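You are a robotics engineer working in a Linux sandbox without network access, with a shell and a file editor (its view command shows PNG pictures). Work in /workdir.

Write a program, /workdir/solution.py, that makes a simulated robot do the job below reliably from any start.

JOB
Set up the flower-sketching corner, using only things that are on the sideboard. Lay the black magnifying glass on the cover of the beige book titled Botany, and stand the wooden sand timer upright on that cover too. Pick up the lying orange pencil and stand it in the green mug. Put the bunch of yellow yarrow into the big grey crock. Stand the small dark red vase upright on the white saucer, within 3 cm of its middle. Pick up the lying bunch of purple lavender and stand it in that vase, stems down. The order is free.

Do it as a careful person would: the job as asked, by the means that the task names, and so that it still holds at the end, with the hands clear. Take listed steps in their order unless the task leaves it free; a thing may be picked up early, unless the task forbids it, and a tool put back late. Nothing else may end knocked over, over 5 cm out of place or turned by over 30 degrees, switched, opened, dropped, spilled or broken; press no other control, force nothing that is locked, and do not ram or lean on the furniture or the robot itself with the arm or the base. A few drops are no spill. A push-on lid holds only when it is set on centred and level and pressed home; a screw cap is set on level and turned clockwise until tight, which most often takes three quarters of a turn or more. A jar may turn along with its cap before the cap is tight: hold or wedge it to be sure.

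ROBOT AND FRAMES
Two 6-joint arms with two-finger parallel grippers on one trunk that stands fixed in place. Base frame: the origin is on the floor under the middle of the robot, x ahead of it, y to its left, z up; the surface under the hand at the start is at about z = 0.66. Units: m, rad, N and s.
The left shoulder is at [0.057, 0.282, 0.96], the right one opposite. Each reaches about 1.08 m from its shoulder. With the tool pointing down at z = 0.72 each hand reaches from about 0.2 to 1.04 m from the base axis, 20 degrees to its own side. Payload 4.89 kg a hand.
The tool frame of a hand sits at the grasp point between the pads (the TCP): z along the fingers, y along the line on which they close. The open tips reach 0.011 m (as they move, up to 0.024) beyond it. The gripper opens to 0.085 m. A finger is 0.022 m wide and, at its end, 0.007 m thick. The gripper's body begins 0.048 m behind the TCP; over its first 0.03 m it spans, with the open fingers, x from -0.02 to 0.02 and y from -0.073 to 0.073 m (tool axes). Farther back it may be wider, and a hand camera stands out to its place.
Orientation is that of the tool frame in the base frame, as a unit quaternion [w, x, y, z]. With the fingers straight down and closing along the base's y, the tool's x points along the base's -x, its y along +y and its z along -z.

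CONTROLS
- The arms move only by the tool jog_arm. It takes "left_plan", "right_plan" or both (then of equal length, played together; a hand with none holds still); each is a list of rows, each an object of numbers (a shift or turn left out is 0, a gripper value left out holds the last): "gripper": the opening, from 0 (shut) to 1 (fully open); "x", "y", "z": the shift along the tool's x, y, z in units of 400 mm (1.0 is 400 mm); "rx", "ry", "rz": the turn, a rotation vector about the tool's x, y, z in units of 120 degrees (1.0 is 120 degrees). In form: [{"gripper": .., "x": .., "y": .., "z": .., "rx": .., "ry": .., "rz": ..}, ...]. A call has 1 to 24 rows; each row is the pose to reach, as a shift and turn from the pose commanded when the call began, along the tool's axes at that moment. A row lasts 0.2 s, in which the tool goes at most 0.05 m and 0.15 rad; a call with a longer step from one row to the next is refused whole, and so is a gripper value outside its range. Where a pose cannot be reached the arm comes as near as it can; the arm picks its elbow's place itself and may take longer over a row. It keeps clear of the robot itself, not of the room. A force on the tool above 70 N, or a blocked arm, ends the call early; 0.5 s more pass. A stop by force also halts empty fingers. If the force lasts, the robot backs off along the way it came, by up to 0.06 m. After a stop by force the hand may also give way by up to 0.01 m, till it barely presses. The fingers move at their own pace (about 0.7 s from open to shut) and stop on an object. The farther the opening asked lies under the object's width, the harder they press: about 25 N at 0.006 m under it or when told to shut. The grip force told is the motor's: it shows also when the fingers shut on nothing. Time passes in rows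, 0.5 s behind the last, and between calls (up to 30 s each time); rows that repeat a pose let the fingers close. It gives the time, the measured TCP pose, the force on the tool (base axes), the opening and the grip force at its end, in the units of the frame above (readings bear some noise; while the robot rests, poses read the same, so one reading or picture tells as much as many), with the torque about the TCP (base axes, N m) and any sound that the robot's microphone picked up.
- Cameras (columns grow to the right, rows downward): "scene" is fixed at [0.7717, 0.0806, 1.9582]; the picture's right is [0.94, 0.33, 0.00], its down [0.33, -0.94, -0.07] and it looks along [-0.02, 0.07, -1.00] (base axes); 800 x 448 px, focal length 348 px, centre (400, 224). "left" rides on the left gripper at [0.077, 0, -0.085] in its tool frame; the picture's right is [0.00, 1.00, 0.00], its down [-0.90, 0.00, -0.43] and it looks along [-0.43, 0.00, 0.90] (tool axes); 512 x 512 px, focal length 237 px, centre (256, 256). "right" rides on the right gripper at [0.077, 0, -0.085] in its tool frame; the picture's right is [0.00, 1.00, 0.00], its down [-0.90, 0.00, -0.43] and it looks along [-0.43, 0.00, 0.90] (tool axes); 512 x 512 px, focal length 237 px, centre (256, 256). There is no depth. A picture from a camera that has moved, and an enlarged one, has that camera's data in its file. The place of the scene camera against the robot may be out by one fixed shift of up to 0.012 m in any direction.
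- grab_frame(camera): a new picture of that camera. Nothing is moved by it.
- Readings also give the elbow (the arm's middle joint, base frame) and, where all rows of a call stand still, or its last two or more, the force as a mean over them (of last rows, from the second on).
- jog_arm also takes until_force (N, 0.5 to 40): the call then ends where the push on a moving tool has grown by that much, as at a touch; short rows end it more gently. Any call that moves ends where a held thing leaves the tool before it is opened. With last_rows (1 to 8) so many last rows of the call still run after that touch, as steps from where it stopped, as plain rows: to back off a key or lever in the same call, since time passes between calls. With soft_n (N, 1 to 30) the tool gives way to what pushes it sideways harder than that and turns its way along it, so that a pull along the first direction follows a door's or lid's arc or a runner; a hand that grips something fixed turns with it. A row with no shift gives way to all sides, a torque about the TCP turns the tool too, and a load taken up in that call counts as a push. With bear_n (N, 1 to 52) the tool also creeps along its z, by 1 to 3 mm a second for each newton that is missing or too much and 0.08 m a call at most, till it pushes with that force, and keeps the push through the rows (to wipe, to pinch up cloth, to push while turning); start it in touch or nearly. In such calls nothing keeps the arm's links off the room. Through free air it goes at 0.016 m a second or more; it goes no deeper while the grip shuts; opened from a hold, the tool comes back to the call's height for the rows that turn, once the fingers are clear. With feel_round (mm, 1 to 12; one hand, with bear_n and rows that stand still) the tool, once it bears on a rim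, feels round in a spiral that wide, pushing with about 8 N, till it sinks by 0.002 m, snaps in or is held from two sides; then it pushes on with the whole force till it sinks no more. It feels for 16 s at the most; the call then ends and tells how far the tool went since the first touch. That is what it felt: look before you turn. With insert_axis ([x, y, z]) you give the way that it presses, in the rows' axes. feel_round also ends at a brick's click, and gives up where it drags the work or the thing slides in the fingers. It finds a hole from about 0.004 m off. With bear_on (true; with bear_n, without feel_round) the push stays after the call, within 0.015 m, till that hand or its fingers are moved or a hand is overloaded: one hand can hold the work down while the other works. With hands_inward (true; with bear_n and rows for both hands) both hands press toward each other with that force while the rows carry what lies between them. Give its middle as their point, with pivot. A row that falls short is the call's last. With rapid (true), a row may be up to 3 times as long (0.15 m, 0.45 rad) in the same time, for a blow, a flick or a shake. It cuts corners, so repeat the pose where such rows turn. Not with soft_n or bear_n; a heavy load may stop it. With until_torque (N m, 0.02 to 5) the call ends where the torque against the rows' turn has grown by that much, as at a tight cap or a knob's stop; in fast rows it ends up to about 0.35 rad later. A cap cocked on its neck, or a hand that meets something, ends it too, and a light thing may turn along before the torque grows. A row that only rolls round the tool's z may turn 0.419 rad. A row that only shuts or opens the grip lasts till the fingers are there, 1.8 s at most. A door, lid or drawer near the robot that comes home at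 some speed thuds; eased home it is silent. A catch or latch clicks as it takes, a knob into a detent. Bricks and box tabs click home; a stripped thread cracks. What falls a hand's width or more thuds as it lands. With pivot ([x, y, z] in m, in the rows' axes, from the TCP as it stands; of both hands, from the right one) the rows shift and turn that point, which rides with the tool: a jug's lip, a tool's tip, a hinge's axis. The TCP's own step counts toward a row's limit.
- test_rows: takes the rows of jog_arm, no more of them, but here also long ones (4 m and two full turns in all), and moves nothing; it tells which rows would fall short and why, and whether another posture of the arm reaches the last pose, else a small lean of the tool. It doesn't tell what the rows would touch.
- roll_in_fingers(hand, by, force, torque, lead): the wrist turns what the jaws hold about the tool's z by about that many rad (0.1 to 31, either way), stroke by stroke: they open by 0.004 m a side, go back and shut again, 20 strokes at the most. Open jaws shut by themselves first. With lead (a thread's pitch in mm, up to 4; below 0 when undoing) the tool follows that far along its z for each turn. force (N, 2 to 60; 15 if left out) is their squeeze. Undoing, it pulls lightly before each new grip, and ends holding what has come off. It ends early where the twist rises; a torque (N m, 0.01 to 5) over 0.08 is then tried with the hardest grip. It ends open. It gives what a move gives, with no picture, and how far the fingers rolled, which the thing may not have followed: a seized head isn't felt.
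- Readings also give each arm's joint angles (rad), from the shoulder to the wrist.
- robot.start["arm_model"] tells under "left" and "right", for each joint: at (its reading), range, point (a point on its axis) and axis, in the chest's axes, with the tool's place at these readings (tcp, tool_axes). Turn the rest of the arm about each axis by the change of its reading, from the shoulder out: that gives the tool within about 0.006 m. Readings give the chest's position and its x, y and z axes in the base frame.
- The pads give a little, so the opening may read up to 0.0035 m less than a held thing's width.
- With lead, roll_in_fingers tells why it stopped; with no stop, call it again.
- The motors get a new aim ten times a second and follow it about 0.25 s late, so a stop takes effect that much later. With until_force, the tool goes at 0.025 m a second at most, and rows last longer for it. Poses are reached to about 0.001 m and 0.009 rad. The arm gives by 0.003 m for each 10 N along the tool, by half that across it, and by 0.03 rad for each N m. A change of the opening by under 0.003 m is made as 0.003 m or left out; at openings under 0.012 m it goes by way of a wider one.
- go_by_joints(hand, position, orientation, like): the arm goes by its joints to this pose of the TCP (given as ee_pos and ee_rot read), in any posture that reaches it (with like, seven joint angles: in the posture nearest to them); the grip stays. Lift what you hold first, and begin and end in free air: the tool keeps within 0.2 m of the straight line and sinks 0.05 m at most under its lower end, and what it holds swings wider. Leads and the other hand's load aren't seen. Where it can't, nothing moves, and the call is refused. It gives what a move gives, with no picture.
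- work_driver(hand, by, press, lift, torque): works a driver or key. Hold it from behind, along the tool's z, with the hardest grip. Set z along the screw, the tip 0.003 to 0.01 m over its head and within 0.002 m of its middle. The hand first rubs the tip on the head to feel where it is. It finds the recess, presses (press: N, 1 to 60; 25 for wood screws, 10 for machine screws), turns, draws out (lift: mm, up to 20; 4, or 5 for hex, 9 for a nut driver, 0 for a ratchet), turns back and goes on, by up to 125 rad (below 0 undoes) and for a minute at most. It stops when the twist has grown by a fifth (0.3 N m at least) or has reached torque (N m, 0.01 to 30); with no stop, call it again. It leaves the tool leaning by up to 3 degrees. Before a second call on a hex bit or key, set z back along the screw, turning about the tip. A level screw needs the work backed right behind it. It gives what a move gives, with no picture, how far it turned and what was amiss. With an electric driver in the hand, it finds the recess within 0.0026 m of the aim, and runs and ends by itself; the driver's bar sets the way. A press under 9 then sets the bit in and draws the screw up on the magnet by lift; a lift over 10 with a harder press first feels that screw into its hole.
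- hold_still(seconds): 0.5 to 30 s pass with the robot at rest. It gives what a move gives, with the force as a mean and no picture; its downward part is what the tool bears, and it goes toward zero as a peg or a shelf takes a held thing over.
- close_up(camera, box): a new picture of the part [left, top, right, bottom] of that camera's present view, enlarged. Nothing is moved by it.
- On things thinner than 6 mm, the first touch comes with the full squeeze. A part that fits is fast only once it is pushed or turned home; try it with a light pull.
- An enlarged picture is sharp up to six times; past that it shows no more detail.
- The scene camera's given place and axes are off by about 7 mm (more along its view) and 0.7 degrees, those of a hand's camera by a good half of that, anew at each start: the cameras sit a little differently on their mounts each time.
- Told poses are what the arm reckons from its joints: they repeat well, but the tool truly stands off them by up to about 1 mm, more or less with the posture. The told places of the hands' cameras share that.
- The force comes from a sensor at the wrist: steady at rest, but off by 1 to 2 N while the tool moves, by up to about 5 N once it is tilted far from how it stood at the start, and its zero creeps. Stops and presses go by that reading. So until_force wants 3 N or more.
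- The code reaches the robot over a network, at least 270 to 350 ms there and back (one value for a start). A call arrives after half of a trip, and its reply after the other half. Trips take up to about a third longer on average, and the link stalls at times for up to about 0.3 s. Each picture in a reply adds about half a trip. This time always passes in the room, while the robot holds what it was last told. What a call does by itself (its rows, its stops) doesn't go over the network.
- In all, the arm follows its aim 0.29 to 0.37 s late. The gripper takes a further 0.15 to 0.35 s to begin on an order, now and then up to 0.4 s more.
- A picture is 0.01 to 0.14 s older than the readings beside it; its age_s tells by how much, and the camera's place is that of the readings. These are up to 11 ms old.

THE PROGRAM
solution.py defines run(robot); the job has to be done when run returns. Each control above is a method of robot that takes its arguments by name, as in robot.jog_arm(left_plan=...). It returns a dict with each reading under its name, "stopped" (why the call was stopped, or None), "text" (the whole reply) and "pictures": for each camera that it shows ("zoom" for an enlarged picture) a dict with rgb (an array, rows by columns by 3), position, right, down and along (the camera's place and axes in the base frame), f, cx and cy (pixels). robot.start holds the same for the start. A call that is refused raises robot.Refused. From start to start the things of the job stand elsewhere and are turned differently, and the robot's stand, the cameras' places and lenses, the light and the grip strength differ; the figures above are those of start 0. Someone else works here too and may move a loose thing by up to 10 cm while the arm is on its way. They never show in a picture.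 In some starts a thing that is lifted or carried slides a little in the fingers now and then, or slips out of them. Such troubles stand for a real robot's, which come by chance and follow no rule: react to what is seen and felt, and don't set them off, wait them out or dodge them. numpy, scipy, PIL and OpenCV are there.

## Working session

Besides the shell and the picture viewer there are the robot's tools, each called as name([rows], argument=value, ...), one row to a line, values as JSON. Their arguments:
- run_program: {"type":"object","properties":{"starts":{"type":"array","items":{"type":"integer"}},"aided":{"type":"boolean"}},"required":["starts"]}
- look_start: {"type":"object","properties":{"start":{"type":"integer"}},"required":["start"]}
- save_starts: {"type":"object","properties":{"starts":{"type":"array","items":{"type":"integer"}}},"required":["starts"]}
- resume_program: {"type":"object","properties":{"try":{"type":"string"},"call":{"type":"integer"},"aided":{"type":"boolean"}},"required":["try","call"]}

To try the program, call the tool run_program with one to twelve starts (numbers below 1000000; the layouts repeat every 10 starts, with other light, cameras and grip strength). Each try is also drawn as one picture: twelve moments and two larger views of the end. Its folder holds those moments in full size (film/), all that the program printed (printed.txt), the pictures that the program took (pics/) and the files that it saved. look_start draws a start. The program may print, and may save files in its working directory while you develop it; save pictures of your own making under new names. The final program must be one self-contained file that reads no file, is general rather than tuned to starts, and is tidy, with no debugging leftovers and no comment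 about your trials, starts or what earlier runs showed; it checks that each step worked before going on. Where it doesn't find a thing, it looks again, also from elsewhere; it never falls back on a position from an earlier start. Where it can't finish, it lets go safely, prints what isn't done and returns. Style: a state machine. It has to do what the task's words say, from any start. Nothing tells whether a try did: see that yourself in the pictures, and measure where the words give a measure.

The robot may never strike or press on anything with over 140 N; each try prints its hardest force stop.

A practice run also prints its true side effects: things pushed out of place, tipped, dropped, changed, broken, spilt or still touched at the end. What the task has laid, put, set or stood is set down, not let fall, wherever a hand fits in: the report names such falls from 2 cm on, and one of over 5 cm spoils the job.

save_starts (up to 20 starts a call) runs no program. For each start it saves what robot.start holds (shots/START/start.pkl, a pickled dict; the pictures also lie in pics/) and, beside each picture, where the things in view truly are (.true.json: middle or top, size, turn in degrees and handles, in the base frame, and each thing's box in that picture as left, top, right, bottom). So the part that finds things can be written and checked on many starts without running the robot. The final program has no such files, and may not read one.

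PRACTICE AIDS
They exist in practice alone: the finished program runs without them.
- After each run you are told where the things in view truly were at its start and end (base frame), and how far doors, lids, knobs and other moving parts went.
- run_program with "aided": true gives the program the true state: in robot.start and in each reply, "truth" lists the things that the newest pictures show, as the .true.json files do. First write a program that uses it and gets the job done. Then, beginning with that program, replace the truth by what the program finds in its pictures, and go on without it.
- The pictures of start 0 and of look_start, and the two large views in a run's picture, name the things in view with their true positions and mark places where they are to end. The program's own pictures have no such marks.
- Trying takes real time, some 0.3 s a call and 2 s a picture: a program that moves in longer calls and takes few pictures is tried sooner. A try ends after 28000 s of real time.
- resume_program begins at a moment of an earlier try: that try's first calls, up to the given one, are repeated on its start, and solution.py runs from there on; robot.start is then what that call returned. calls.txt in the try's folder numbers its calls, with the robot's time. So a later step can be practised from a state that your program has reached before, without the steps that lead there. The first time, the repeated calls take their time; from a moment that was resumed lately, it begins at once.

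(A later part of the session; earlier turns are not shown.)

```bash
cd /workdir; cat src/50_rig.py src/60_grasp.py
```

```text
# ---------------------------------------------------------------- the robot

class Rig:
    """The robot's controls in terms of poses in the base frame."""

    def __init__(self, robot):
        self.robot, self.reading = robot, robot.start
        self.aim = {arm: self.pose(arm) for arm in ARMS}
        self.asked = {arm: self.opening(arm) for arm in ARMS}
        self.camera_error = {}

    def pose(self, arm):
        rotation = Rotation.from_quat(np.roll(self.reading[arm + "_ee_rot"], -1))
        return Pose(np.array(self.reading[arm + "_ee_pos"], float), rotation.as_matrix())

    def joints(self, arm):
        return np.delete(np.array(self.reading[arm + "_joint angles"], float), 2)

    def opening(self, arm):
        return float(self.reading[arm + "_opening"])

    def squeeze(self, arm):
        return float(self.reading[arm + "_grasp_force"])

    def force(self, arm):
        return np.array(self.reading[arm + "_ft_force"], float)

    def _jog(self, arm, rows, **options):
        self.reading = self.robot.jog_arm(**{arm + "_plan": rows}, **options)
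        if self.reading["stopped"]:
            self.aim[arm] = self.pose(arm)
        return self.reading["stopped"]

    def follow(self, arm, poses, **options):
        """Goes through the poses, one row each. Returns why it stopped early, or None."""
        for first in range(0, len(poses), 24):
            steps = [self.aim[arm].inverse() @ pose for pose in poses[first:first + 24]]
            rows = [np.append(s.p / 0.4, Rotation.from_matrix(s.R).as_rotvec() / np.radians(120)) for s in steps]
            stopped = self._jog(arm, [dict(zip(("x", "y", "z", "rx", "ry", "rz"), row.tolist())) for row in rows], **options)
            if stopped:
                return stopped
            self.aim[arm] = poses[first + len(steps) - 1]
            if np.linalg.norm(self.aim[arm].p - self.pose(arm).p) > 0.02:
                self.aim[arm] = self.pose(arm)
                return "the arm fell short"
        return None

    def move(self, arm, pose, pace=0.025, **options):
        return self.follow(arm, self.aim[arm].line_to(pose, pace, 3 * pace), **options)

    def travel(self, arm, corners, pace):
        """Follows a route in joint space; pace is the longest step of a row."""
        for a, b in zip(corners, corners[1:]):
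            if a[4] * b[4] < 0:
                stopped = self._change_posture(arm, b)
            else:
                stopped = self.follow(arm, paced(self.aim[arm], tool_poses(arm, joint_line(a, b, 0.004)), pace))
            if stopped or np.abs(self.joints(arm) - b).max() > 0.15:
                return stopped or "the arm took another posture"
        return None

    def _change_posture(self, arm, q):
        pose = tool_poses(arm, q)[0]
        try:
            self.reading = self.robot.go_by_joints(
                hand=arm, position=pose.p.tolist(), like=np.insert(q, 2, 0.0).tolist(),
                orientation=np.roll(Rotation.from_matrix(pose.R).as_quat(), 1).tolist())
        except self.robot.Refused as refusal:
            return str(refusal)
        self.aim[arm] = self.pose(arm) if self.reading["stopped"] else pose
        return self.reading["stopped"]

    def set_opening(self, arm, width):
        self.asked[arm] = float(np.clip(width, 0, FULL_OPENING))
        return self._jog(arm, [{"gripper": self.asked[arm] / FULL_OPENING}])

    def rest(self, seconds=0.5):
        self.reading = self.robot.hold_still(seconds=seconds)

    def balls(self, arm):
        return arm_balls(arm, self.joints(arm), self.opening(arm))

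    def view_of(self, camera, picture):
        view = View.of(camera, picture).corrected(self.camera_error.get(camera, np.zeros(6)))
        for arm in ARMS:
            centres, radii = self.balls(arm)
            ahead = (centres - view.pose.p) @ view.pose.R[:, 2] > 0.015
            view.hide(centres[ahead], radii[ahead] + (0.0 if arm == camera else 0.006))
        if camera in ARMS:
            view.hide(self.pose(camera).apply([(0, y, -0.068) for y in (-0.02, 0, 0.02)]), np.full(3, 0.03))
        beam = [(x, y, 0.77) for x in np.arange(-0.11, 0.13, 0.047) for y in np.arange(-0.53, 0.54, 0.053)]
        view.hide(np.array(beam), np.full(len(beam), 0.045))
        return view

    def look(self, camera):
        return self.view_of(camera, self.robot.grab_frame(camera=camera)["pictures"][camera])

    def look_closely(self, view, points):
        """An enlarged picture of the part of a present view that holds the points."""
        pixels = view.pixels(points)
        low, high = pixels.min(axis=0), pixels.max(axis=0)
        half = np.clip(((high - low) / view.size).max(), 1 / 6, 1) * view.size / 2
        middle = np.clip((low + high) / 2, half, view.size - half)
        box = np.round(np.concatenate([middle - half, middle + half])).astype(int).tolist()
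        return self.view_of(view.camera, self.robot.close_up(camera=view.camera, box=box)["pictures"]["zoom"])


def paced(start, poses, pace):
    """Picks rows from closely spaced poses, so that the tool speeds up and slows down gently."""
    steps = [a.inverse() @ b for a, b in zip([start] + poses, poses)]
    way = np.cumsum([max(np.linalg.norm(s.p), Rotation.from_matrix(s.R).magnitude() / 3) for s in steps]) / pace
    count = int(way[-1]) + 2
    speeds = np.minimum(1, 0.5 * np.minimum(np.arange(1, count + 1), np.arange(count, 0, -1)))
    rows = np.searchsorted(way, np.cumsum(speeds) / speeds.sum() * way[-1] - 1e-9)
    return [poses[k] for k in np.minimum(rows, len(poses) - 1)]


# ---------------------------------------------------------------- grasps and set-downs

@dataclass(frozen=True)
class Grip:
    """How the fingers take a thing: their opening beforehand, its width between the pads, and the tips' height."""
    opening: float
    width: float
    tip_height: float = None
    gentle: bool = False


# The yarrow is lifted by its fanned stems and passed to the other hand, which takes its heads and so can lower it
# to the crock's floor.
GRIP = {"magnifier": Grip(0.035, 0.007, 0.0008), "timer": Grip(0.06, 0.0335), "vase": Grip(0.062, 0.0355),
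        "pencil": Grip(0.026, 0.008, -0.0004), "lavender": Grip(0.064, 0.046, -0.0004, gentle=True),
        "stems": Grip(0.074, 0.053, -0.0004, gentle=True), "heads": Grip(0.08, 0.037, gentle=True)}
# Where along a lying thing the pads go, and the cost of each lean of the tool toward its upper end (degrees).
LYING_GRASP = {"magnifier": (0.05, {0: 0.0, 10: 0.7, -10: 0.7, 20: 1.4, -20: 1.4, 35: 3.0, -35: 3.0}),
               "pencil": (0.125, {0: 0.0, 10: 0.7, 20: 1.4, -10: 2.0}),
               "lavender": (0.175, {10: 0.0, 20: 0.2, 0: 0.2, 30: 0.4, -10: 2.0}),
               "stems": (0.13, {10: 0.0, 0: 0.4, 20: 0.4})}
SIDE_LEANS = {0: 0.0, 5: 1.5, -5: 1.5, 9: 3.0, -9: 3.0}
HOVER, LIFT, RETREAT = 0.11, 0.07, 0.07
PENCIL_REVERSED = Pose(LENGTH["pencil"] * X_AXIS, turn(np.pi * UP))
YAWS = np.radians(np.arange(0, 360, 15))


def tip_depth(R, opening):
    """How far the lowest edge of the finger tips lies below the TCP."""
    return -R[2, 2] * finger_reach(opening) + 0.011 * abs(R[2, 0]) + (opening / 2 + 0.006) * abs(R[2, 1])


def lying_grasp(hold, at, lean, side_lean, camera_side):
    """The tool leans toward the thing's upper end; the pads' edge on that side crosses the thing at `at`."""
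    grip = GRIP[hold]
    R = turn(side_lean * X_AXIS) @ axes(-np.cos(lean) * UP - np.sin(lean) * X_AXIS, camera_side * X_AXIS)
    contact = np.array([at - 0.011 / np.cos(lean), 0, 0.01 if hold == "lavender" else 0.004])
    return Pose(contact + R[:, 2] / R[2, 2] * (grip.tip_height + tip_depth(R, grip.width) - contact[2]), R)


def grasps(hold):
    """Tool poses in the thing's frame, each with a cost."""
    if hold in ("timer", "vase"):
        height = {"timer": TIMER_HEIGHT - 0.006, "vase": VASE_HEIGHT - 0.004}[hold]
        return [(1.5 * abs(lean), Pose(height * UP, turn(yaw * UP) @ turn(lean * Y_AXIS) @ axes(-UP, X_AXIS)))
                for lean in np.radians([0, 20, -20, 40, -40]) for yaw in YAWS]
    if hold == "heads":
        return [(abs(lean), Pose(HEADS, turn(lean * UP) @ axes(-X_AXIS, side * Y_AXIS)))
                for lean in np.radians([0, 14, -14, 27, -27, 36, -36]) for side in (1, -1)]
    at, leans = LYING_GRASP[hold]
    return [(leans[lean] + SIDE_LEANS[aside] + (GRIP[hold].gentle and side > 0), lying_grasp(hold, at, *np.radians([lean, aside]), side))
            for lean, aside, side in product(leans, SIDE_LEANS, (1, -1))]


def stood(name, foot, yaw, lean):
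    """The pose of a lying thing that is stood with its lower end at foot, leaning away from the hand."""
    R = turn(yaw * UP) @ turn((lean - np.pi / 2) * Y_AXIS)
    return Pose(foot - AXIS_HEIGHT[name] * R[:, 2], R)


def places(name, hold, arm, scene):
    """Poses in which the thing is in its place, or is offered to the other hand, each with a cost."""
    board, holder = scene.board, scene.things[HOLDER[name]]
    if hold == "stems":
        middle = board.local(np.array([0.5, 0.0]))[0]
        spots = [(cost, board.point(middle + u, v, 0.1)) for u in (0.0, 0.1, -0.1) for cost, v in ((0, -0.29), (0.5, -0.37))]
        return [(cost + 1 + SIDE[arm] * np.sin(yaw), stood(name, spot, yaw, 0.0)) for cost, spot in spots for yaw in YAWS]
    if HOLDER[name] == "book":
        middle = np.array([(LENS_TO_END - LENS_RADIUS) / 2 if name == "magnifier" else 0, 0, 0])
        spots = [(20 * (abs(x) + abs(y) - 0.035), holder.apply([x, y, 0])) for x in (0, -0.02, 0.02) for y in (-0.035, 0.035, -0.055, 0.055)]
        poses = [(cost, Pose(spot, turn(yaw * UP)) @ Pose(-middle, np.eye(3))) for cost, spot in spots for yaw in YAWS]
        return [(cost + 25 * abs(pose.R @ middle @ holder.R[:, 1]), pose) for cost, pose in poses
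                if scene.on_cover(pose.apply(BODY[name][:, :3]), BODY[name][:, 3].max() + 0.012)]
    if name == "vase":
        return [(0.0, Pose(holder.p + SAUCER_FLOOR * UP, turn(yaw * UP))) for yaw in YAWS]
    if name == "pencil":
        return [(abs(lean - 0.3), stood(name, holder.p + MUG_FLOOR * UP - 0.04 * lean * heading(yaw), yaw, lean))
                for lean in (0.3, 0.15, 0.0) for yaw in YAWS]
    if name == "lavender":
        return [(0.0, stood(name, holder.p + VASE_FLOOR * UP, yaw, 0.0)) for yaw in YAWS]
    return [(abs(lean), stood(name, holder.p + CROCK_FLOOR * UP - 0.19 * np.sin(lean) * heading(yaw), yaw, lean))
            for yaw in YAWS for lean in (0.0, 0.15, -0.15)]


def resting_places(name, board):
    """Poses anywhere on the top in which to put a thing back, each with a cost."""
    spots = [board.point(u, v) for u in np.arange(board.ends[0] + 0.2, board.ends[1] - 0.2, 0.07) for v in (-0.17, -0.25, -0.33)]
    turns = [(3 * abs(rise), turn(yaw * UP) @ turn(-rise * Y_AXIS)) for yaw in YAWS[::2]
             for rise in ((0.0, 0.3, -0.3, 0.7) if name in LENGTH else (0.0,))]
    body, poses = BODY[name], []
    for cost, R in turns:
        centres = body[:, :3] @ R.T
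        offset = at_height(-centres.mean(axis=0), -(centres[:, 2] - body[:, 3]).min())
        poses += [(cost, Pose(spot + offset, R)) for spot in spots]
    return poses


def load_of(name, grasp):
    """Balls in the tool frame that cover the held thing."""
    return np.column_stack([grasp.inverse().apply(BODY[name][:, :3]), BODY[name][:, 3]])


def entries(name, hold, arm, scene, pose, grasp):
    """Tool poses clear of the holder from which a straight move leads to the set-down, the best first."""
    if hold == "stems":
        return [pose]
    rim = {"yarrow": CROCK_HEIGHT, "lavender": VASE_HEIGHT, "pencil": MUG_HEIGHT}.get(name, 0.02)
    foot = (pose @ grasp.inverse()).p
    rise = scene.things[HOLDER[name]].p[2] + rim + 0.03 - foot[2]
    toward_arm = np.cross(UP, unit(at_height(shoulder(arm) - foot, 0)))
    leans = [turn(angle * toward_arm) for angle in ((0.0, 0.2, 0.4) if name == "yarrow" else (0.0,))]
    return [Pose(foot + rise * UP + lean @ (pose.p - foot), lean @ pose.R) for lean in leans]


def strain(q, room):
    """A cost for postures that are tight, stretched or near a joint's limit."""
    limits = np.minimum(q - JOINT_LOW, JOINT_HIGH - q).min(axis=-1)
    return (2 * ramp(room, 0.03, 0.0) + ramp(limits, 0.35, 0.0) + ramp(np.abs(q[..., 4]), 0.6, 0.2)
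            + ramp(q[..., 2], 0.9, 0.25))


@dataclass
class SetDown:
    """The tool's pose at which it lets go, and the pose and posture from which it gets there on a straight way."""
    cost: float
    pose: Pose
    above: Pose
    q_above: np.ndarray


@dataclass
class Transfer:
    """A way to take one thing to its place; the grasp is given in the thing's frame."""
    name: str
    hold: str
    arm: str
    cost: float
    thing: Pose
    grasp: Pose
    q_hover: np.ndarray
    set_down: SetDown


class Planner:
    """Chooses among grasps and set-downs, with the idle arm taken to stand in the given postures."""

    def __init__(self, scene, idle):
        self.scene, self.idle = scene, idle

    def space(self, arm, opening, without=(), load=None):
        return Space(self.scene.board, self.scene.tubes(without), arm, self.idle[other(arm)], opening, load)

    def supposing(self, name, pose):
        return Planner(replace(self.scene, things={**self.scene.things, name: pose}), self.idle)

    def beneath(self, name):
        """The thing itself and what it rests on: the pads may touch these."""
        height = self.scene.things[name].p[2] - self.scene.board.z
        return [name, "book"] if abs(height - BOOK_TOP) < 0.005 else [name]

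    def transfers(self, name, hold, present, count=3):
        """The best few transfers, cheapest first; present gives the posture of each arm that may be used."""
        thing, grip = self.scene.things[name], GRIP[hold]
        frames = [thing, thing @ PENCIL_REVERSED] if name == "pencil" else [thing]
        options = [(cost, frame, grasp) for frame in frames for cost, grasp in grasps(hold)]
        poses = [frame @ grasp for _, frame, grasp in options]
        ranked = []
        for arm in present:
            for flip in (1, -1):
                q = joints_for(arm, poses, flip)
                room = self.space(arm, grip.opening, self.beneath(name)).room(q, touching=True)
                cost = strain(q, room) + 0.12 * np.abs(q - present[arm]).sum(axis=1) + (flip * present[arm][4] < 0)
                ranked += [(options[k][0] + cost[k], arm, flip, k) for k in np.flatnonzero(room > 0.002)]
        found, tried = [], {}
        for cost, arm, flip, k in sorted(ranked):
            tried[arm, flip] = tried.get((arm, flip), 0) + 1
            if len(found) >= count and cost > sorted(t.cost for t in found)[count - 1] or tried[arm, flip] > 12:
                continue
            transfer = self._complete(name, hold, arm, flip, cost, *options[k][1:])
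            found += [transfer] if transfer else []
        return sorted(found, key=lambda transfer: transfer.cost)[:count]

    def _complete(self, name, hold, arm, flip, cost, thing, grasp):
        pose, grip, without = thing @ grasp, GRIP[hold], self.beneath(name)
        q_in, room_in = self.space(arm, grip.opening, without).track(pose.line_to(pose.backed(HOVER), 0.02), flip, True)
        q_up, room_up = self.space(arm, grip.width, without).track(pose.line_to(pose.shifted(LIFT * UP), 0.02), flip, True)
        down = self.set_down(name, hold, arm, grasp, q_up[-1]) if min(room_in, room_up) > 0.002 else None
        return down and Transfer(name, hold, arm, cost + down.cost, thing, grasp, q_in[-1], down)

    def _spaces(self, name, hold, arm, grasp, without):
        """The space of the hand as it opens, and as it carries the thing."""
        opened = self.space(arm, min(GRIP[hold].width + 0.016, FULL_OPENING), [name] + ["book"] * ("book" in without))
        return opened, self.space(arm, GRIP[hold].width, [name, *without], load_of(name, grasp))

    @staticmethod
    def _holders(name):
        """What the carried thing comes to touch; the yarrow has to pass the crock's rim."""
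        return [] if name == "yarrow" else [HOLDER[name], HOLDER.get(HOLDER[name])]

    @staticmethod
    def _ranked(arm, options, spaces, start):
        """The best of the tool poses (cost, pose) at which the hand has room, in the wrist posture of start."""
        q = joints_for(arm, [pose for _, pose in options], np.sign(start[4]))
        rough = np.array([cost for cost, _ in options]) + 0.2 * np.abs(q - start).sum(axis=1)
        usable = np.flatnonzero(~np.isnan(rough))
        if not len(usable):
            return []
        chain = arm_chain(arm, q[usable])
        room = np.min([space.hand_room(chain["p"], chain["R"], True)[0] for space in spaces], axis=0)
        costs = rough[usable] + strain(q[usable], room)
        return [(costs[k], options[usable[k]][1]) for k in np.argsort(costs) if room[k] > 0.002][:25]

    @staticmethod
    def _checked(cost, pose, above, spaces, flip):
        """The set-down, if the way in and the way back are free."""
        if spaces[0].track(pose.line_to(pose.backed(RETREAT), 0.02), flip, True)[1] < 0.002:
            return None
        q, room = spaces[1].track(pose.line_to(above, 0.02), flip, True)
        return SetDown(cost, pose, above, q[-1]) if room > 0.002 and q[-1, 2] > 0.45 else None

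    def set_down(self, name, hold, arm, grasp, start):
        """The best set-down for a held thing, or None."""
        spaces = self._spaces(name, hold, arm, grasp, self._holders(name))
        options = [(cost, place @ grasp) for cost, place in places(name, hold, arm, self.scene)]
        for cost, pose in self._ranked(arm, options, spaces, start):
            for above in entries(name, hold, arm, self.scene, pose, grasp):
                down = self._checked(cost, pose, above, spaces, np.sign(start[4]))
                if down and (hold != "stems" or self.takeover(name, arm, down.q_above, grasp)):
                    return down
        return None

    def corrected(self, transfer, grasp, shift):
        """The transfer's set-down for a changed grasp and a shifted holder, or None."""
        down, change = transfer.set_down, transfer.grasp.inverse() @ grasp
        spaces = self._spaces(transfer.name, transfer.hold, transfer.arm, grasp, self._holders(transfer.name))
        pose, above = (pose.shifted(shift) @ change for pose in (down.pose, down.above))
        return self._checked(down.cost, pose, above, spaces, np.sign(down.q_above[4]))

    def put_back(self, transfer, start):
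        """A set-down on any free part of the top, or None."""
        spaces = self._spaces(transfer.name, transfer.hold, transfer.arm, transfer.grasp, [])
        options = [(cost, place @ transfer.grasp) for cost, place in resting_places(transfer.name, self.scene.board)]
        downs = (self._checked(cost, pose, pose.shifted(LIFT * UP), spaces, np.sign(start[4]))
                 for cost, pose in self._ranked(transfer.arm, options, spaces, start))
        return next(filter(None, downs), None)

    def takeover(self, name, giver, q, grasp):
        """A transfer by which the other hand takes the yarrow from the giver in that posture, or None."""
        planner = Planner(self.scene, {**self.idle, giver: q}).supposing(name, tool_poses(giver, q)[0] @ grasp.inverse())
        return next(iter(planner.transfers(name, "heads", {other(giver): self.idle[other(giver)]}, 1)), None)


def parking_posture(space, arm, eye):
    """A raised and folded posture that has room and hides little of the top from a camera at eye."""
    q = np.array([[swing, lean, bend, lean + bend, np.pi / 2, roll] for swing in (-0.6, -0.9, -1.2, -1.5)
                  for lean, bend in ((-0.55, 2.0), (-0.5, 1.6), (-0.4, 1.3)) for roll in (0.0, -1.0, 1.0)])
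    top = board_grid(space.board, 0.04).points(space.board.z + 0.05).reshape(-1, 3)
    hidden = np.array([blocked(eye, top, *arm_balls(arm, row)).mean() for row in q])
    return q[np.argmin(hidden + 5 * ramp(space.room(q), 0.07, 0.0) + 0.01 * np.abs(q - [-0.9, -0.5, 1.6, 1.1, 1.6, 0]).sum(axis=1))]


SIGHT = unit([-0.15, 0.0, 1.0])         # the tool direction in which the fingers leave the camera a wide view


def viewpoints(target, distance, tilts):
    """Tool poses from which the hand's camera sees the target from that far, with the tool tilted by these angles."""
    leans = [turn(tilt * heading(a)) for tilt in tilts for a in (YAWS[::2] if tilt else [0.0])]
    turns = [lean @ axes(-UP, heading(yaw)) for lean in leans for yaw in YAWS[::2]]
    return [Pose(target - R @ (distance * SIGHT + CAMERA_MOUNT.p), R) for R in turns]
```

```bash
cd /workdir; cat src/65_crew.py
```

```text
# ---------------------------------------------------------------- moving about and looking

def must(stopped):
    if stopped:
        raise Setback(stopped)


def corners_round(point, half):
    return [point + half * side for side in np.vstack([np.eye(3), -np.eye(3)])]


class Skills:
    """What the states are made of: safe moves, ways to look at things, and the work of the fingers."""

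    def __init__(self, robot):
        self.rig, self.rng = Rig(robot), np.random.default_rng(0)
        self.scene, self.parking, self.held = None, {}, {}

    def planner(self):
        return Planner(self.scene, {arm: self.rig.joints(arm) for arm in ARMS})

    def go(self, arm, q):
        """Moves the arm to a posture; what it holds stays over the top where that can be."""
        start, transfer = self.rig.joints(arm), self.held.get(arm)
        if np.abs(start - q).max() < 0.01:
            return
        if transfer:
            space = self.planner().space(arm, self.rig.opening(arm), [transfer.name], load_of(transfer.name, transfer.grasp))
            upright = None if transfer.name in LENGTH else transfer.grasp.R[2]
            corners = space.route(start, q, self.rng, upright, 0.09) or space.route(start, q, self.rng, upright, margin=0.012)
        else:
            space = self.planner().space(arm, self.rig.opening(arm))
            corners = space.route(start, q, self.rng) or space.route(start, q, self.rng, margin=0.01)
        if corners is None:
            raise Setback(f"no free way for the {arm} arm")
        must(self.rig.travel(arm, corners, 0.028 if transfer else 0.042))

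    def park(self, arm):
        self.go(arm, self.parking[arm])

    def aim_camera(self, arm, poses, costs):
        """Takes the empty hand to the best of these poses, and tells whether it got there."""
        start, space = self.rig.joints(arm), self.planner().space(arm, self.rig.opening(arm))
        q = np.vstack([joints_for(arm, poses, flip) for flip in (1, -1)])
        rough = np.tile(costs, 2) + 0.15 * np.abs(q - start).sum(axis=1) + 1.5 * (q[:, 4] * start[4] < 0)
        best = np.argsort(rough)[:min(300, np.count_nonzero(~np.isnan(rough)))]
        room = space.room(q[best])
        for k in sorted(np.flatnonzero(room > 0.025), key=lambda k: rough[best[k]] + strain(q[best[k]], room[k] / 2))[:3]:
            corners = space.route(self.rig.joints(arm), q[best[k]], self.rng)
            if corners and not self.rig.travel(arm, corners, 0.042):
                return True
        return False

    def watch(self, arm, targets, avoided, elevation, half):
        """A close picture of the targets by the empty hand's camera, from across the avoided lines of sight."""
        middle, tilt = np.mean(targets, axis=0), np.arccos(elevation)
        poses = [pose for distance in (0.3, 0.42, 0.55) for pose in viewpoints(middle, distance, tilt * np.array([0.5, 0.8, 1.05]))]
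        eyes = np.array([(pose @ CAMERA_MOUNT).p for pose in poses])
        sights = unit(eyes - middle)
        costs = 3 * np.linalg.norm(eyes - middle, axis=1) + 3 * np.abs(sights[:, 2] - elevation)
        for line in avoided:
            costs += 4 * (sights @ unit(line)) ** 2 + 2 * (sights[:, :2] @ unit(line)[:2]) ** 2
        centres, radii = self.rig.balls(other(arm))
        if "crock" in self.scene.things and gap(middle, self.scene.things["crock"].p) > 0.1:
            centres = np.vstack([centres, self.scene.things["crock"].p + np.outer([0.08, 0.14, 0.2], UP)])
            radii = np.append(radii, [0.105] * 3)
        for target in targets:
            costs += 4 * blocked(eyes, target + 0.02 * unit(eyes - target), centres, radii + 0.008)
        if self.rig.opening(arm) < 0.07:
            self.rig.set_opening(arm, FULL_OPENING)
        if not self.aim_camera(arm, poses, costs):
            return []
        return [self.rig.look_closely(self.rig.look(arm), corners_round(middle, half))]

    def glimpses(self, arm, point):
        """Ever more pictures of a place: by the hand as it stands, by the scene camera, then from two new sides."""
        if arm:
            yield self.rig.look(arm)
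        yield self.rig.look_closely(self.rig.look("scene"), corners_round(point, 0.2))
        free, avoided = [arm for arm in ARMS if arm not in self.held], []
        for _ in range(2 * bool(free)):
            watcher = arm if arm in free else min(free, key=lambda arm: gap(shoulder(arm), point))
            for view in self.watch(watcher, [point], avoided, 0.92, 0.22):
                avoided.append(view.pose.p - point)
                yield view

    def relocate(self, name, arm, known=()):
        """Looks for a thing round where it was, notes where it is, and returns how far it has moved."""
        old, views = self.scene.things[name], list(known)
        new = find_near(name, views, old) if views else None
        middle = old.apply([LOOKS[name].middle, 0, CROCK_HEIGHT if name == "crock" else 0.04])
        glimpses = self.glimpses(arm, middle)
        while new is None:
            views.append(next(glimpses, None))
            if views[-1] is None:
                raise Missing(name)
            new = find_near(name, views[-1:], old) or (len(views) > 1 and find_near(name, views, old)) or None
        self.scene.things[name] = new
        return displacement(name, old, new)

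    def has_gone(self, name, arm):
        """Whether the thing's place shows without it, to this hand's camera or else to the scene camera."""
        pose = self.scene.things[name]
        for view in islice(self.glimpses(arm, pose.p), 2):
            found = match_in_place(name, view, pose, 0.1)
            if found.visible > 0.3:
                return found.fit < 0.6 * LOOKS[name].least
        return False

    def overview(self):
        """The scene camera's pictures of the whole top, with the empty hands out of the way."""
        for arm in ARMS:
            if arm not in self.held:
                self.park(arm)
        whole, board = self.rig.look("scene"), self.scene.board
        edges = np.linspace(board.ends[0] - 0.1, board.ends[1] - 0.15, 4)
        return [whole] + [self.rig.look_closely(whole, [board.point(u, v, h) for u in pair for v in (0, -board.depth) for h in (0, 0.12)])
                          for pair in zip(edges, edges[1:])]

    def sweep(self, arm, shifts, yaws):
        """Pictures by the hand from above the top, at these distances to its own side."""
        board, views = self.scene.board, []
        self.park(other(arm))
        middle = board.local(np.array([0.45, 0.22 * SIDE[arm]]))[0]
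        for shift, yaw in zip(shifts, yaws):
            poses = viewpoints(board.point(middle + shift * SIDE[arm], -0.26), 0.42, [0.0, 0.25])
            costs = np.array([20 * (1 + pose.R[2, 2]) + 2 * (1 + pose.R[:, 0] @ heading(yaw)) for pose in poses])
            if self.aim_camera(arm, poses, costs):
                views.append(self.rig.look(arm))
        return views

    def feel_for_top(self, arm, pose, grip):
        """Lowers the open fingers till they touch the top, and returns the grasp pose at the height felt."""
        rig = self.rig
        spare = grip.tip_height + tip_depth(pose.R, grip.width) - tip_depth(pose.R, grip.opening)
        touch = pose.shifted(-spare * UP)
        rig.move(arm, pose.shifted(max(0.004 - spare, 0) * UP), 0.005, until_force=5)
        for _ in range(2):
            if not rig.move(arm, touch.shifted(-0.007 * UP), 0.001, until_force=4):
                raise Setback("the top was not felt")
            error = rig.pose(arm).p[2] - touch.p[2]
            if error < 0.004:
                break
        else:
            raise Setback("a finger landed on something")
        must(rig.move(arm, pose.shifted(error * UP), 0.004))
        return pose.shifted(error * UP)

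    def squeeze_gently(self, arm, asked, narrowest):
        """Closes in the smallest steps till the squeeze holds a bunch, which is far less than what breaks it."""
        rig = self.rig
        for _ in range(14):
            if rig.set_opening(arm, asked):
                continue
            if rig.squeeze(arm) >= 6.5 or asked < narrowest:
                return
            if rig.squeeze(arm) > 2.5:
                rig.set_opening(arm, asked + 0.0035)
                asked -= 0.0014
            else:
                asked -= 0.00305

    def close_on(self, arm, grip):
        rig = self.rig
        if grip.gentle:
            self.squeeze_gently(arm, grip.width - 0.001, grip.width - 0.018)
        else:
            rig.set_opening(arm, 0.0)
        if abs(rig.opening(arm) - grip.width) > (0.017 if grip.gentle else 0.004) or rig.squeeze(arm) < 3:
            raise Setback("the fingers did not close on the thing as expected")

    def holds(self, arm):
        """Whether the fingers still have the thing; a grip that has gone slack is tightened by a step."""
        rig, grip = self.rig, GRIP[self.held[arm].hold]
        for _ in range(2):
            if grip.gentle and rig.squeeze(arm) < 3:
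                rig.set_opening(arm, rig.asked[arm] - 0.00305)
        return rig.squeeze(arm) > 1.5 and rig.opening(arm) > 0.5 * grip.width

    def check_hold(self, arm):
        if not self.holds(arm):
            raise Setback("the thing has left the fingers")

    def lower(self, arm, pose, beyond):
        """Lowers the held thing to the pose, or a little beyond, till it is borne. Returns the height left to go.

        The force reading wavers while the arm moves, so an early stop counts only if it comes twice at one height.
        """
        rig, limit, last = self.rig, 4.0, np.inf
        for goal, pace in ((pose.shifted(0.008 * UP), 0.004), (pose.shifted(-beyond * UP), 0.0012)):
            while rig.move(arm, goal, pace, until_force=limit):
                self.check_hold(arm)
                left = rig.pose(arm).p[2] - pose.p[2]
                if left < 0.003 or last - left < 0.002:
                    return left
                limit, last = min(limit + 1.0, 7.0), left
        return rig.pose(arm).p[2] - pose.p[2]

    def release(self, arm):
        """Opens the fingers and draws the hand back."""
        rig, transfer = self.rig, self.held.pop(arm)
        self.scene.things[transfer.name] = rig.pose(arm) @ transfer.grasp.inverse()
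        rig.set_opening(arm, rig.opening(arm) + 0.018)
        rig.move(arm, rig.aim[arm].backed(RETREAT), 0.012)
```

```bash
cd /workdir; cat src/70_job.py
```

```text
# ---------------------------------------------------------------- the job

class State(Enum):
    (SURVEY, CHOOSE, SEARCH, APPROACH, GRASP, CARRY, HAND_OVER, ALIGN, SET_DOWN, CHECK, RECOVER, PUT_BACK, REVIEW,
     DONE) = range(14)


LEEWAY = {"lavender": 0.002, "pencil": 0.008, "yarrow": 0.03}       # how far a lower end may be off as it goes in
BEYOND = {"lavender": 0.003, "pencil": 0.016, "yarrow": 0.012}      # how far below its holder's floor it is felt for
LEAST_DEPTH = {"lavender": 0.05, "pencil": 0.03, "yarrow": 0.05}    # how far above its holder's floor it may be let go


class Job(Skills):
    """The state machine. Each state's method returns the next state or raises Setback."""

    FAILURES, STEPS = 6, 400

    def __init__(self, robot):
        super().__init__(robot)
        self.failures = dict.fromkeys([*HOLDER, *HOLDER.values()], 0)
        self.transfer, self.wanted, self.given_up, self.reviews = None, None, set(), 0

    def run(self):
        state = State.SURVEY
        for step in range(self.STEPS + 10):
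            if step == self.STEPS:
                self.given_up.update(HOLDER)
                state = State.PUT_BACK if self.held else State.REVIEW
            try:
                state = getattr(self, state.name.lower())()
            except Setback as setback:
                print(f"{state.name.lower()}: {setback}")
                self.wanted = setback.name if isinstance(setback, Missing) else None
                state = State.DONE if state in (State.SURVEY, State.REVIEW) else State.RECOVER
            if state is State.DONE:
                break
        for name in HOLDER:
            if self.scene is None or name not in self.scene.placed:
                print("Not done:", WORDS[name])

    def survey(self):
        """Finds the sideboard, the cameras' true places, and the things."""
        rig = self.rig
        views = [rig.view_of(camera, rig.robot.start["pictures"][camera]) for camera in ("scene", *ARMS)]
        board = find_board(views, SURFACE_HEIGHT)
        spots = [board.point(u, v) for u in np.arange(board.ends[0] - 0.15, board.ends[1], 0.12) for v in (-0.1, -0.25, -0.38)]
        spots = [spot for spot in spots if min(gap(spot, shoulder(arm)) for arm in ARMS) > 0.36]
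        self.scene = Scene(board, clutter=[(*spot[:2], -1, 0.1, board.z + 0.25) for spot in spots])
        for arm in ARMS:
            self.parking[arm] = parking_posture(self.planner().space(arm, FULL_OPENING), arm, views[0].pose.p)
        for arm in ARMS:
            views += self.sweep(arm, (0.12, 0.0, -0.12), (1.3, -1.3, 0.3))
        views += self.overview()
        rig.camera_error = calibrate(views, board)
        views = [view.corrected(rig.camera_error[view.camera]) for view in views]
        self.scene.board = board = find_board(views, SURFACE_HEIGHT)
        for name in LOOKS:
            self.note(name, views)
        places_along = [board.local(pose.p)[0] + side for pose in self.scene.things.values() for side in (-0.1, 0.1)]
        board.ends = (min(board.ends[0], *places_along), max(board.ends[1], *places_along))
        self.scene.clutter = find_clutter(views, self.scene)
        return State.CHOOSE

    def note(self, name, views):
        """Searches the views for a thing, on the top and on the book, and tells whether it was found."""
        scene, board = self.scene, self.scene.board
        heights = [BOOK_TOP] if name == "book" else [0.0, BOOK_TOP] if name in BODY else [0.0]
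        for height in heights:
            pose = find_anywhere(name, views, board, board.z + height)
            if pose and name in BODY and abs(scene.support(name, pose) - pose.p[2]) > 0.001:
                pose = find_near(name, views, Pose(at_height(pose.p, scene.support(name, pose)), pose.R), 0.05)
            if pose:
                scene.things[name] = pose
                return True
        return False

    def choose(self):
        """Picks the next thing whose holder is ready, and a way to take it there."""
        scene, present = self.scene, {arm: self.rig.joints(arm) for arm in ARMS}
        for name, holder in HOLDER.items():
            if name in scene.placed or {name, holder} & self.given_up or (holder in HOLDER and holder not in scene.placed):
                continue
            self.wanted = next((needed for needed in (name, holder) if needed not in scene.things), None)
            if self.wanted:
                return State.SEARCH
            if name not in LENGTH and scene.rests_in_place(name):
                scene.placed.add(name)
                continue
            transfers = Planner(scene, self.parking).transfers(name, "stems" if name == "yarrow" else name, present)
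            if transfers:
                self.transfer = transfers[self.failures[name] // 2 % len(transfers)]
                scene.things[name] = self.transfer.thing
                return State.APPROACH
        return State.REVIEW

    def search(self):
        """Looks all over the sideboard for a thing that is not where it was."""
        name, scene = self.wanted, self.scene
        scene.things.pop(name, None)
        scene.placed -= {name} | {held for held in HOLDER if HOLDER[held] == name}
        views = self.overview()
        for arm in (None, *ARMS):
            if arm:
                views += self.sweep(arm, (0.3, 0.1, -0.1), (0.3, -0.6, 1.0))
            if self.note(name, views):
                scene.clutter = [tube for tube in scene.clutter
                                 if all(gap(tube, own) > own[3] + 0.03 for own in tubes_of(name, scene.things[name]))]
                return State.CHOOSE
        if name in LENGTH and HOLDER[name] in scene.things and self.is_in_place(name, None):
            scene.things[name] = scene.things[HOLDER[name]]
            scene.placed.add(name)
        else:
            print(f"the {name} cannot be found")
            self.given_up.add(name)
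        return State.CHOOSE

    def approach(self):
        """Takes the open hand over the thing and looks at it from there."""
        transfer, rig = self.transfer, self.rig
        name, arm = transfer.name, transfer.arm
        if not self.held:
            self.park(other(arm))
        self.go(arm, transfer.q_hover)
        if transfer.hold == "heads":
            rig.set_opening(arm, FULL_OPENING)
            self.check_hold(other(arm))
            self.scene.things[name] = find_heads(rig.look(arm), self.scene.things[name]) or self.scene.things[name]
        else:
            rig.set_opening(arm, FULL_OPENING if rig.opening(arm) > 0.08 else GRIP[transfer.hold].opening)
            if self.relocate(name, arm) > 0.015:
                return State.CHOOSE
            self.go(arm, transfer.q_hover)
        must(rig.set_opening(arm, GRIP[transfer.hold].opening))
        return State.GRASP

    def reach_down(self):
        """Lowers the open fingers round the thing. Returns the tool's pose."""
        rig, name, arm, grip = self.rig, self.transfer.name, self.transfer.arm, GRIP[self.transfer.hold]
        pose = self.scene.things[name] @ self.transfer.grasp
        must(rig.move(arm, pose.backed(0.05), 0.015))
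        if self.held or not self.has_gone(name, arm):
            if grip.tip_height is None:
                must(rig.move(arm, pose, 0.005, until_force=5))
            else:
                pose = self.feel_for_top(arm, pose, grip)
            if self.held or not self.has_gone(name, arm):
                return pose
        raise Setback(f"the {name} has been moved")

    def grasp(self):
        """Closes the fingers on the thing, has the other hand let go of it if need be, and lifts it."""
        rig, transfer = self.rig, self.transfer
        name, arm, grip = transfer.name, transfer.arm, GRIP[transfer.hold]
        pose = self.reach_down()
        self.close_on(arm, grip)
        thing = self.scene.things[name]
        if grip.gentle and not self.held:
            thing = find_gripped(name, rig.look(arm), thing)
        transfer.grasp = thing.inverse() @ pose
        if self.held:
            self.release(other(arm))
        self.held[arm] = transfer
        self.check_hold(arm)
        must(rig.move(arm, pose.shifted(0.015 * UP), 0.005))
        must(rig.move(arm, pose.shifted(LIFT * UP), 0.014))
        self.check_hold(arm)
        return State.CARRY

    def carry(self):
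        """Takes the thing to just above its place, or to where the other hand takes it over."""
        transfer = self.transfer
        name, arm = transfer.name, transfer.arm
        down = self.planner().set_down(name, transfer.hold, arm, transfer.grasp, self.rig.joints(arm))
        if down is None or transfer.hold == "heads":
            self.park(other(arm))
            down = self.planner().set_down(name, transfer.hold, arm, transfer.grasp, self.rig.joints(arm))
        if down is None:
            self.failures[name] += 1
            return State.PUT_BACK
        transfer.set_down = down
        self.go(arm, down.q_above)
        self.check_hold(arm)
        return State.HAND_OVER if transfer.hold == "stems" else State.ALIGN

    def hand_over(self):
        name, giver = self.transfer.name, self.transfer.arm
        self.scene.things[name] = self.held_pose()
        takeover = self.planner().takeover(name, giver, self.rig.joints(giver), self.transfer.grasp)
        if takeover is None:
            raise Setback("the other hand cannot take over")
        self.transfer = takeover
        return State.APPROACH

    def align(self):
        """Sees where the holder is now, and how a long thing hangs in the fingers, and corrects for both."""
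        rig, transfer = self.rig, self.transfer
        name, arm, holder = transfer.name, transfer.arm, HOLDER[transfer.name]
        views, sights = self.watch_lower_end() if name in LENGTH else ([], [])
        for _ in range(4):
            tool, before, grasp, off = rig.pose(arm), self.scene.things[holder], transfer.grasp, 0.0
            if sights:
                thing = hanging_pose(name, sights, self.held_pose(), tool)
                off = float(np.linalg.norm(thing.p - self.held_pose().p))
                grasp = thing.inverse() @ tool if off > LEEWAY[name] else grasp
            self.relocate(holder, arm, views)
            shift = self.scene.things[holder].p - before.p
            down = self.planner().corrected(transfer, grasp, shift)
            transfer.grasp = grasp
            if down is None or np.linalg.norm(shift) > 0.02 or np.linalg.norm(down.above.p - tool.p) > 0.05:
                return State.CARRY
            transfer.set_down = down
            must(rig.move(arm, down.above, 0.008))
            if not sights or max(off, np.linalg.norm(shift)) < 2 * LEEWAY[name]:
                return State.SET_DOWN
            views = [rig.look_closely(rig.look(other(arm)), corners_round(self.held_pose().p, 0.12))]
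            sights = self.sights(views)
        raise Setback(f"the {name} does not keep still")

    def held_pose(self):
        return self.rig.pose(self.transfer.arm) @ self.transfer.grasp.inverse()

    def sights(self, views):
        name, tool = self.transfer.name, self.rig.pose(self.transfer.arm)
        return list(filter(None, (sight_lower_end(name, view, self.held_pose(), tool) for view in views)))

    def watch_lower_end(self):
        """Pictures by the other hand and what they show: across the pads, and for the lavender from a second side."""
        name, arm, tool = self.transfer.name, self.transfer.arm, self.rig.pose(self.transfer.arm)
        end = self.held_pose().apply(AXIS_HEIGHT[name] * UP)
        needed = 2 if name == "lavender" else 1
        first = tool.R[:, {"yarrow": 0, "lavender": 1, "pencil": 2}[name]]
        views, sights = [], []
        for _ in range(2 * needed):
            avoided = [view.pose.p - end for view in views] or [first]
            new = self.watch(other(arm), [end + 0.04 * UP, end - 0.03 * UP], avoided, 0.55, 0.12)
            views, sights = views + new, sights + self.sights(new)
            if len(sights) >= needed or not new:
                break
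        if name == "lavender" and len(sights) < needed:
            raise Setback("the other hand cannot see the lavender's stems")
        self.check_hold(arm)
        return views, sights

    def set_down(self):
        """Lowers the thing till it is borne and, if its holder is still there, lets go."""
        name, arm, holder = self.transfer.name, self.transfer.arm, HOLDER[self.transfer.name]
        self.lower_into_place()
        if self.has_gone(holder, other(arm) if name in LENGTH else arm):
            must(self.rig.move(arm, self.transfer.set_down.above, 0.008))
            if self.relocate(holder, arm) > 0.01:
                return State.CARRY
            self.lower_into_place()
        self.release(arm)
        return State.CHECK

    def lower_into_place(self):
        name, arm = self.transfer.name, self.transfer.arm
        if self.lower(arm, self.transfer.set_down.pose, BEYOND.get(name, 0.008)) > LEAST_DEPTH.get(name, 0.025):
            raise Setback(f"the {name} met something on its way down")

    def check(self):
        """Makes sure by sight that the thing is in its place."""
        name, arm = self.transfer.name, self.transfer.arm
        if name not in LENGTH:
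            pose = self.scene.things[name]
            self.scene.things[name] = Pose(at_height(pose.p, self.scene.support(name, pose)), turn(azimuth(pose.R[:, 0]) * UP))
        if self.is_in_place(name, arm):
            self.scene.placed.add(name)
            return State.CHOOSE
        raise Missing(name)

    def is_in_place(self, name, arm):
        if name not in LENGTH:
            self.relocate(name, arm)
            return self.scene.rests_in_place(name)
        holder = self.scene.things[HOLDER[name]]
        self.scene.placed.add(name)
        seen = any(shows_in_holder(name, view, holder) for view in self.glimpses(arm, holder.p + LENGTH[name] * UP))
        self.scene.placed.discard(name)
        return seen

    def recover(self):
        """After a setback: frees the hands, and goes on with what is still held or looks for what is not."""
        rig, transfer = self.rig, self.transfer
        name = transfer.name if transfer else self.wanted
        self.failures[name] += 1
        if self.failures[name] >= self.FAILURES:
            self.given_up.add(name)
        if self.failures[name] >= 3 * self.FAILURES:
            return State.DONE
        for arm in [arm for arm in self.held if not self.holds(arm)]:
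            self.scene.things[name] = rig.pose(arm) @ self.held.pop(arm).grasp.inverse()
        self.draw_back(transfer)
        if self.held:
            self.transfer = next(iter(self.held.values()))
            return State.PUT_BACK if self.wanted or name in self.given_up or self.failures[name] % 3 == 0 else State.CARRY
        self.wanted = self.wanted or name
        return State.SEARCH

    def draw_back(self, transfer):
        """Takes the hand straight back out of a tight place."""
        rig, arm = self.rig, transfer.arm
        tool, down = rig.pose(arm), transfer.set_down
        if arm in self.held:
            if gap(tool.p, down.above.p) < 0.08 and tool.p[2] < down.above.p[2]:
                rig.move(arm, down.above, 0.008)
            elif tool.p[2] < self.scene.board.z + LIFT:
                rig.move(arm, tool.shifted(LIFT * UP), 0.01)
            return
        rig.set_opening(arm, max(rig.opening(arm), GRIP[transfer.hold].opening))
        if self.planner().space(arm, rig.opening(arm)).room(rig.joints(arm))[0] < 0.02:
            rig.move(arm, tool.backed(RETREAT), 0.012, until_force=10)

    def put_back(self):
        """Sets the held thing down on a free part of the top."""
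        arm, transfer = next(iter(self.held.items()))
        self.park(other(arm))
        down = self.planner().put_back(transfer, self.rig.joints(arm))
        if down:
            self.go(arm, down.q_above)
        self.lower(arm, down.pose if down else Pose(at_height(self.rig.pose(arm).p, self.scene.board.z), self.rig.aim[arm].R), 0.008)
        self.release(arm)
        if self.wanted:
            self.scene.things.pop(self.wanted, None)
        self.wanted = transfer.name
        return State.SEARCH

    def review(self):
        """With the hands out of the way, makes sure that all that was placed is still there."""
        scene = self.scene
        for arm in ARMS:
            self.park(arm)
        self.reviews += 1
        for name in [name for name in HOLDER if name in scene.placed and (name, True) != ("vase", "lavender" in scene.placed)]:
            try:
                there = self.is_in_place(name, None)
            except Missing:
                there = False
            if there:
                scene.placed.add(name)
            elif self.reviews < 3:
                self.wanted = name
                return State.SEARCH
            else:
                scene.placed.discard(name)
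        for arm in ARMS:
            self.park(arm)
        return State.DONE


def run(robot):
    Job(robot).run()
```

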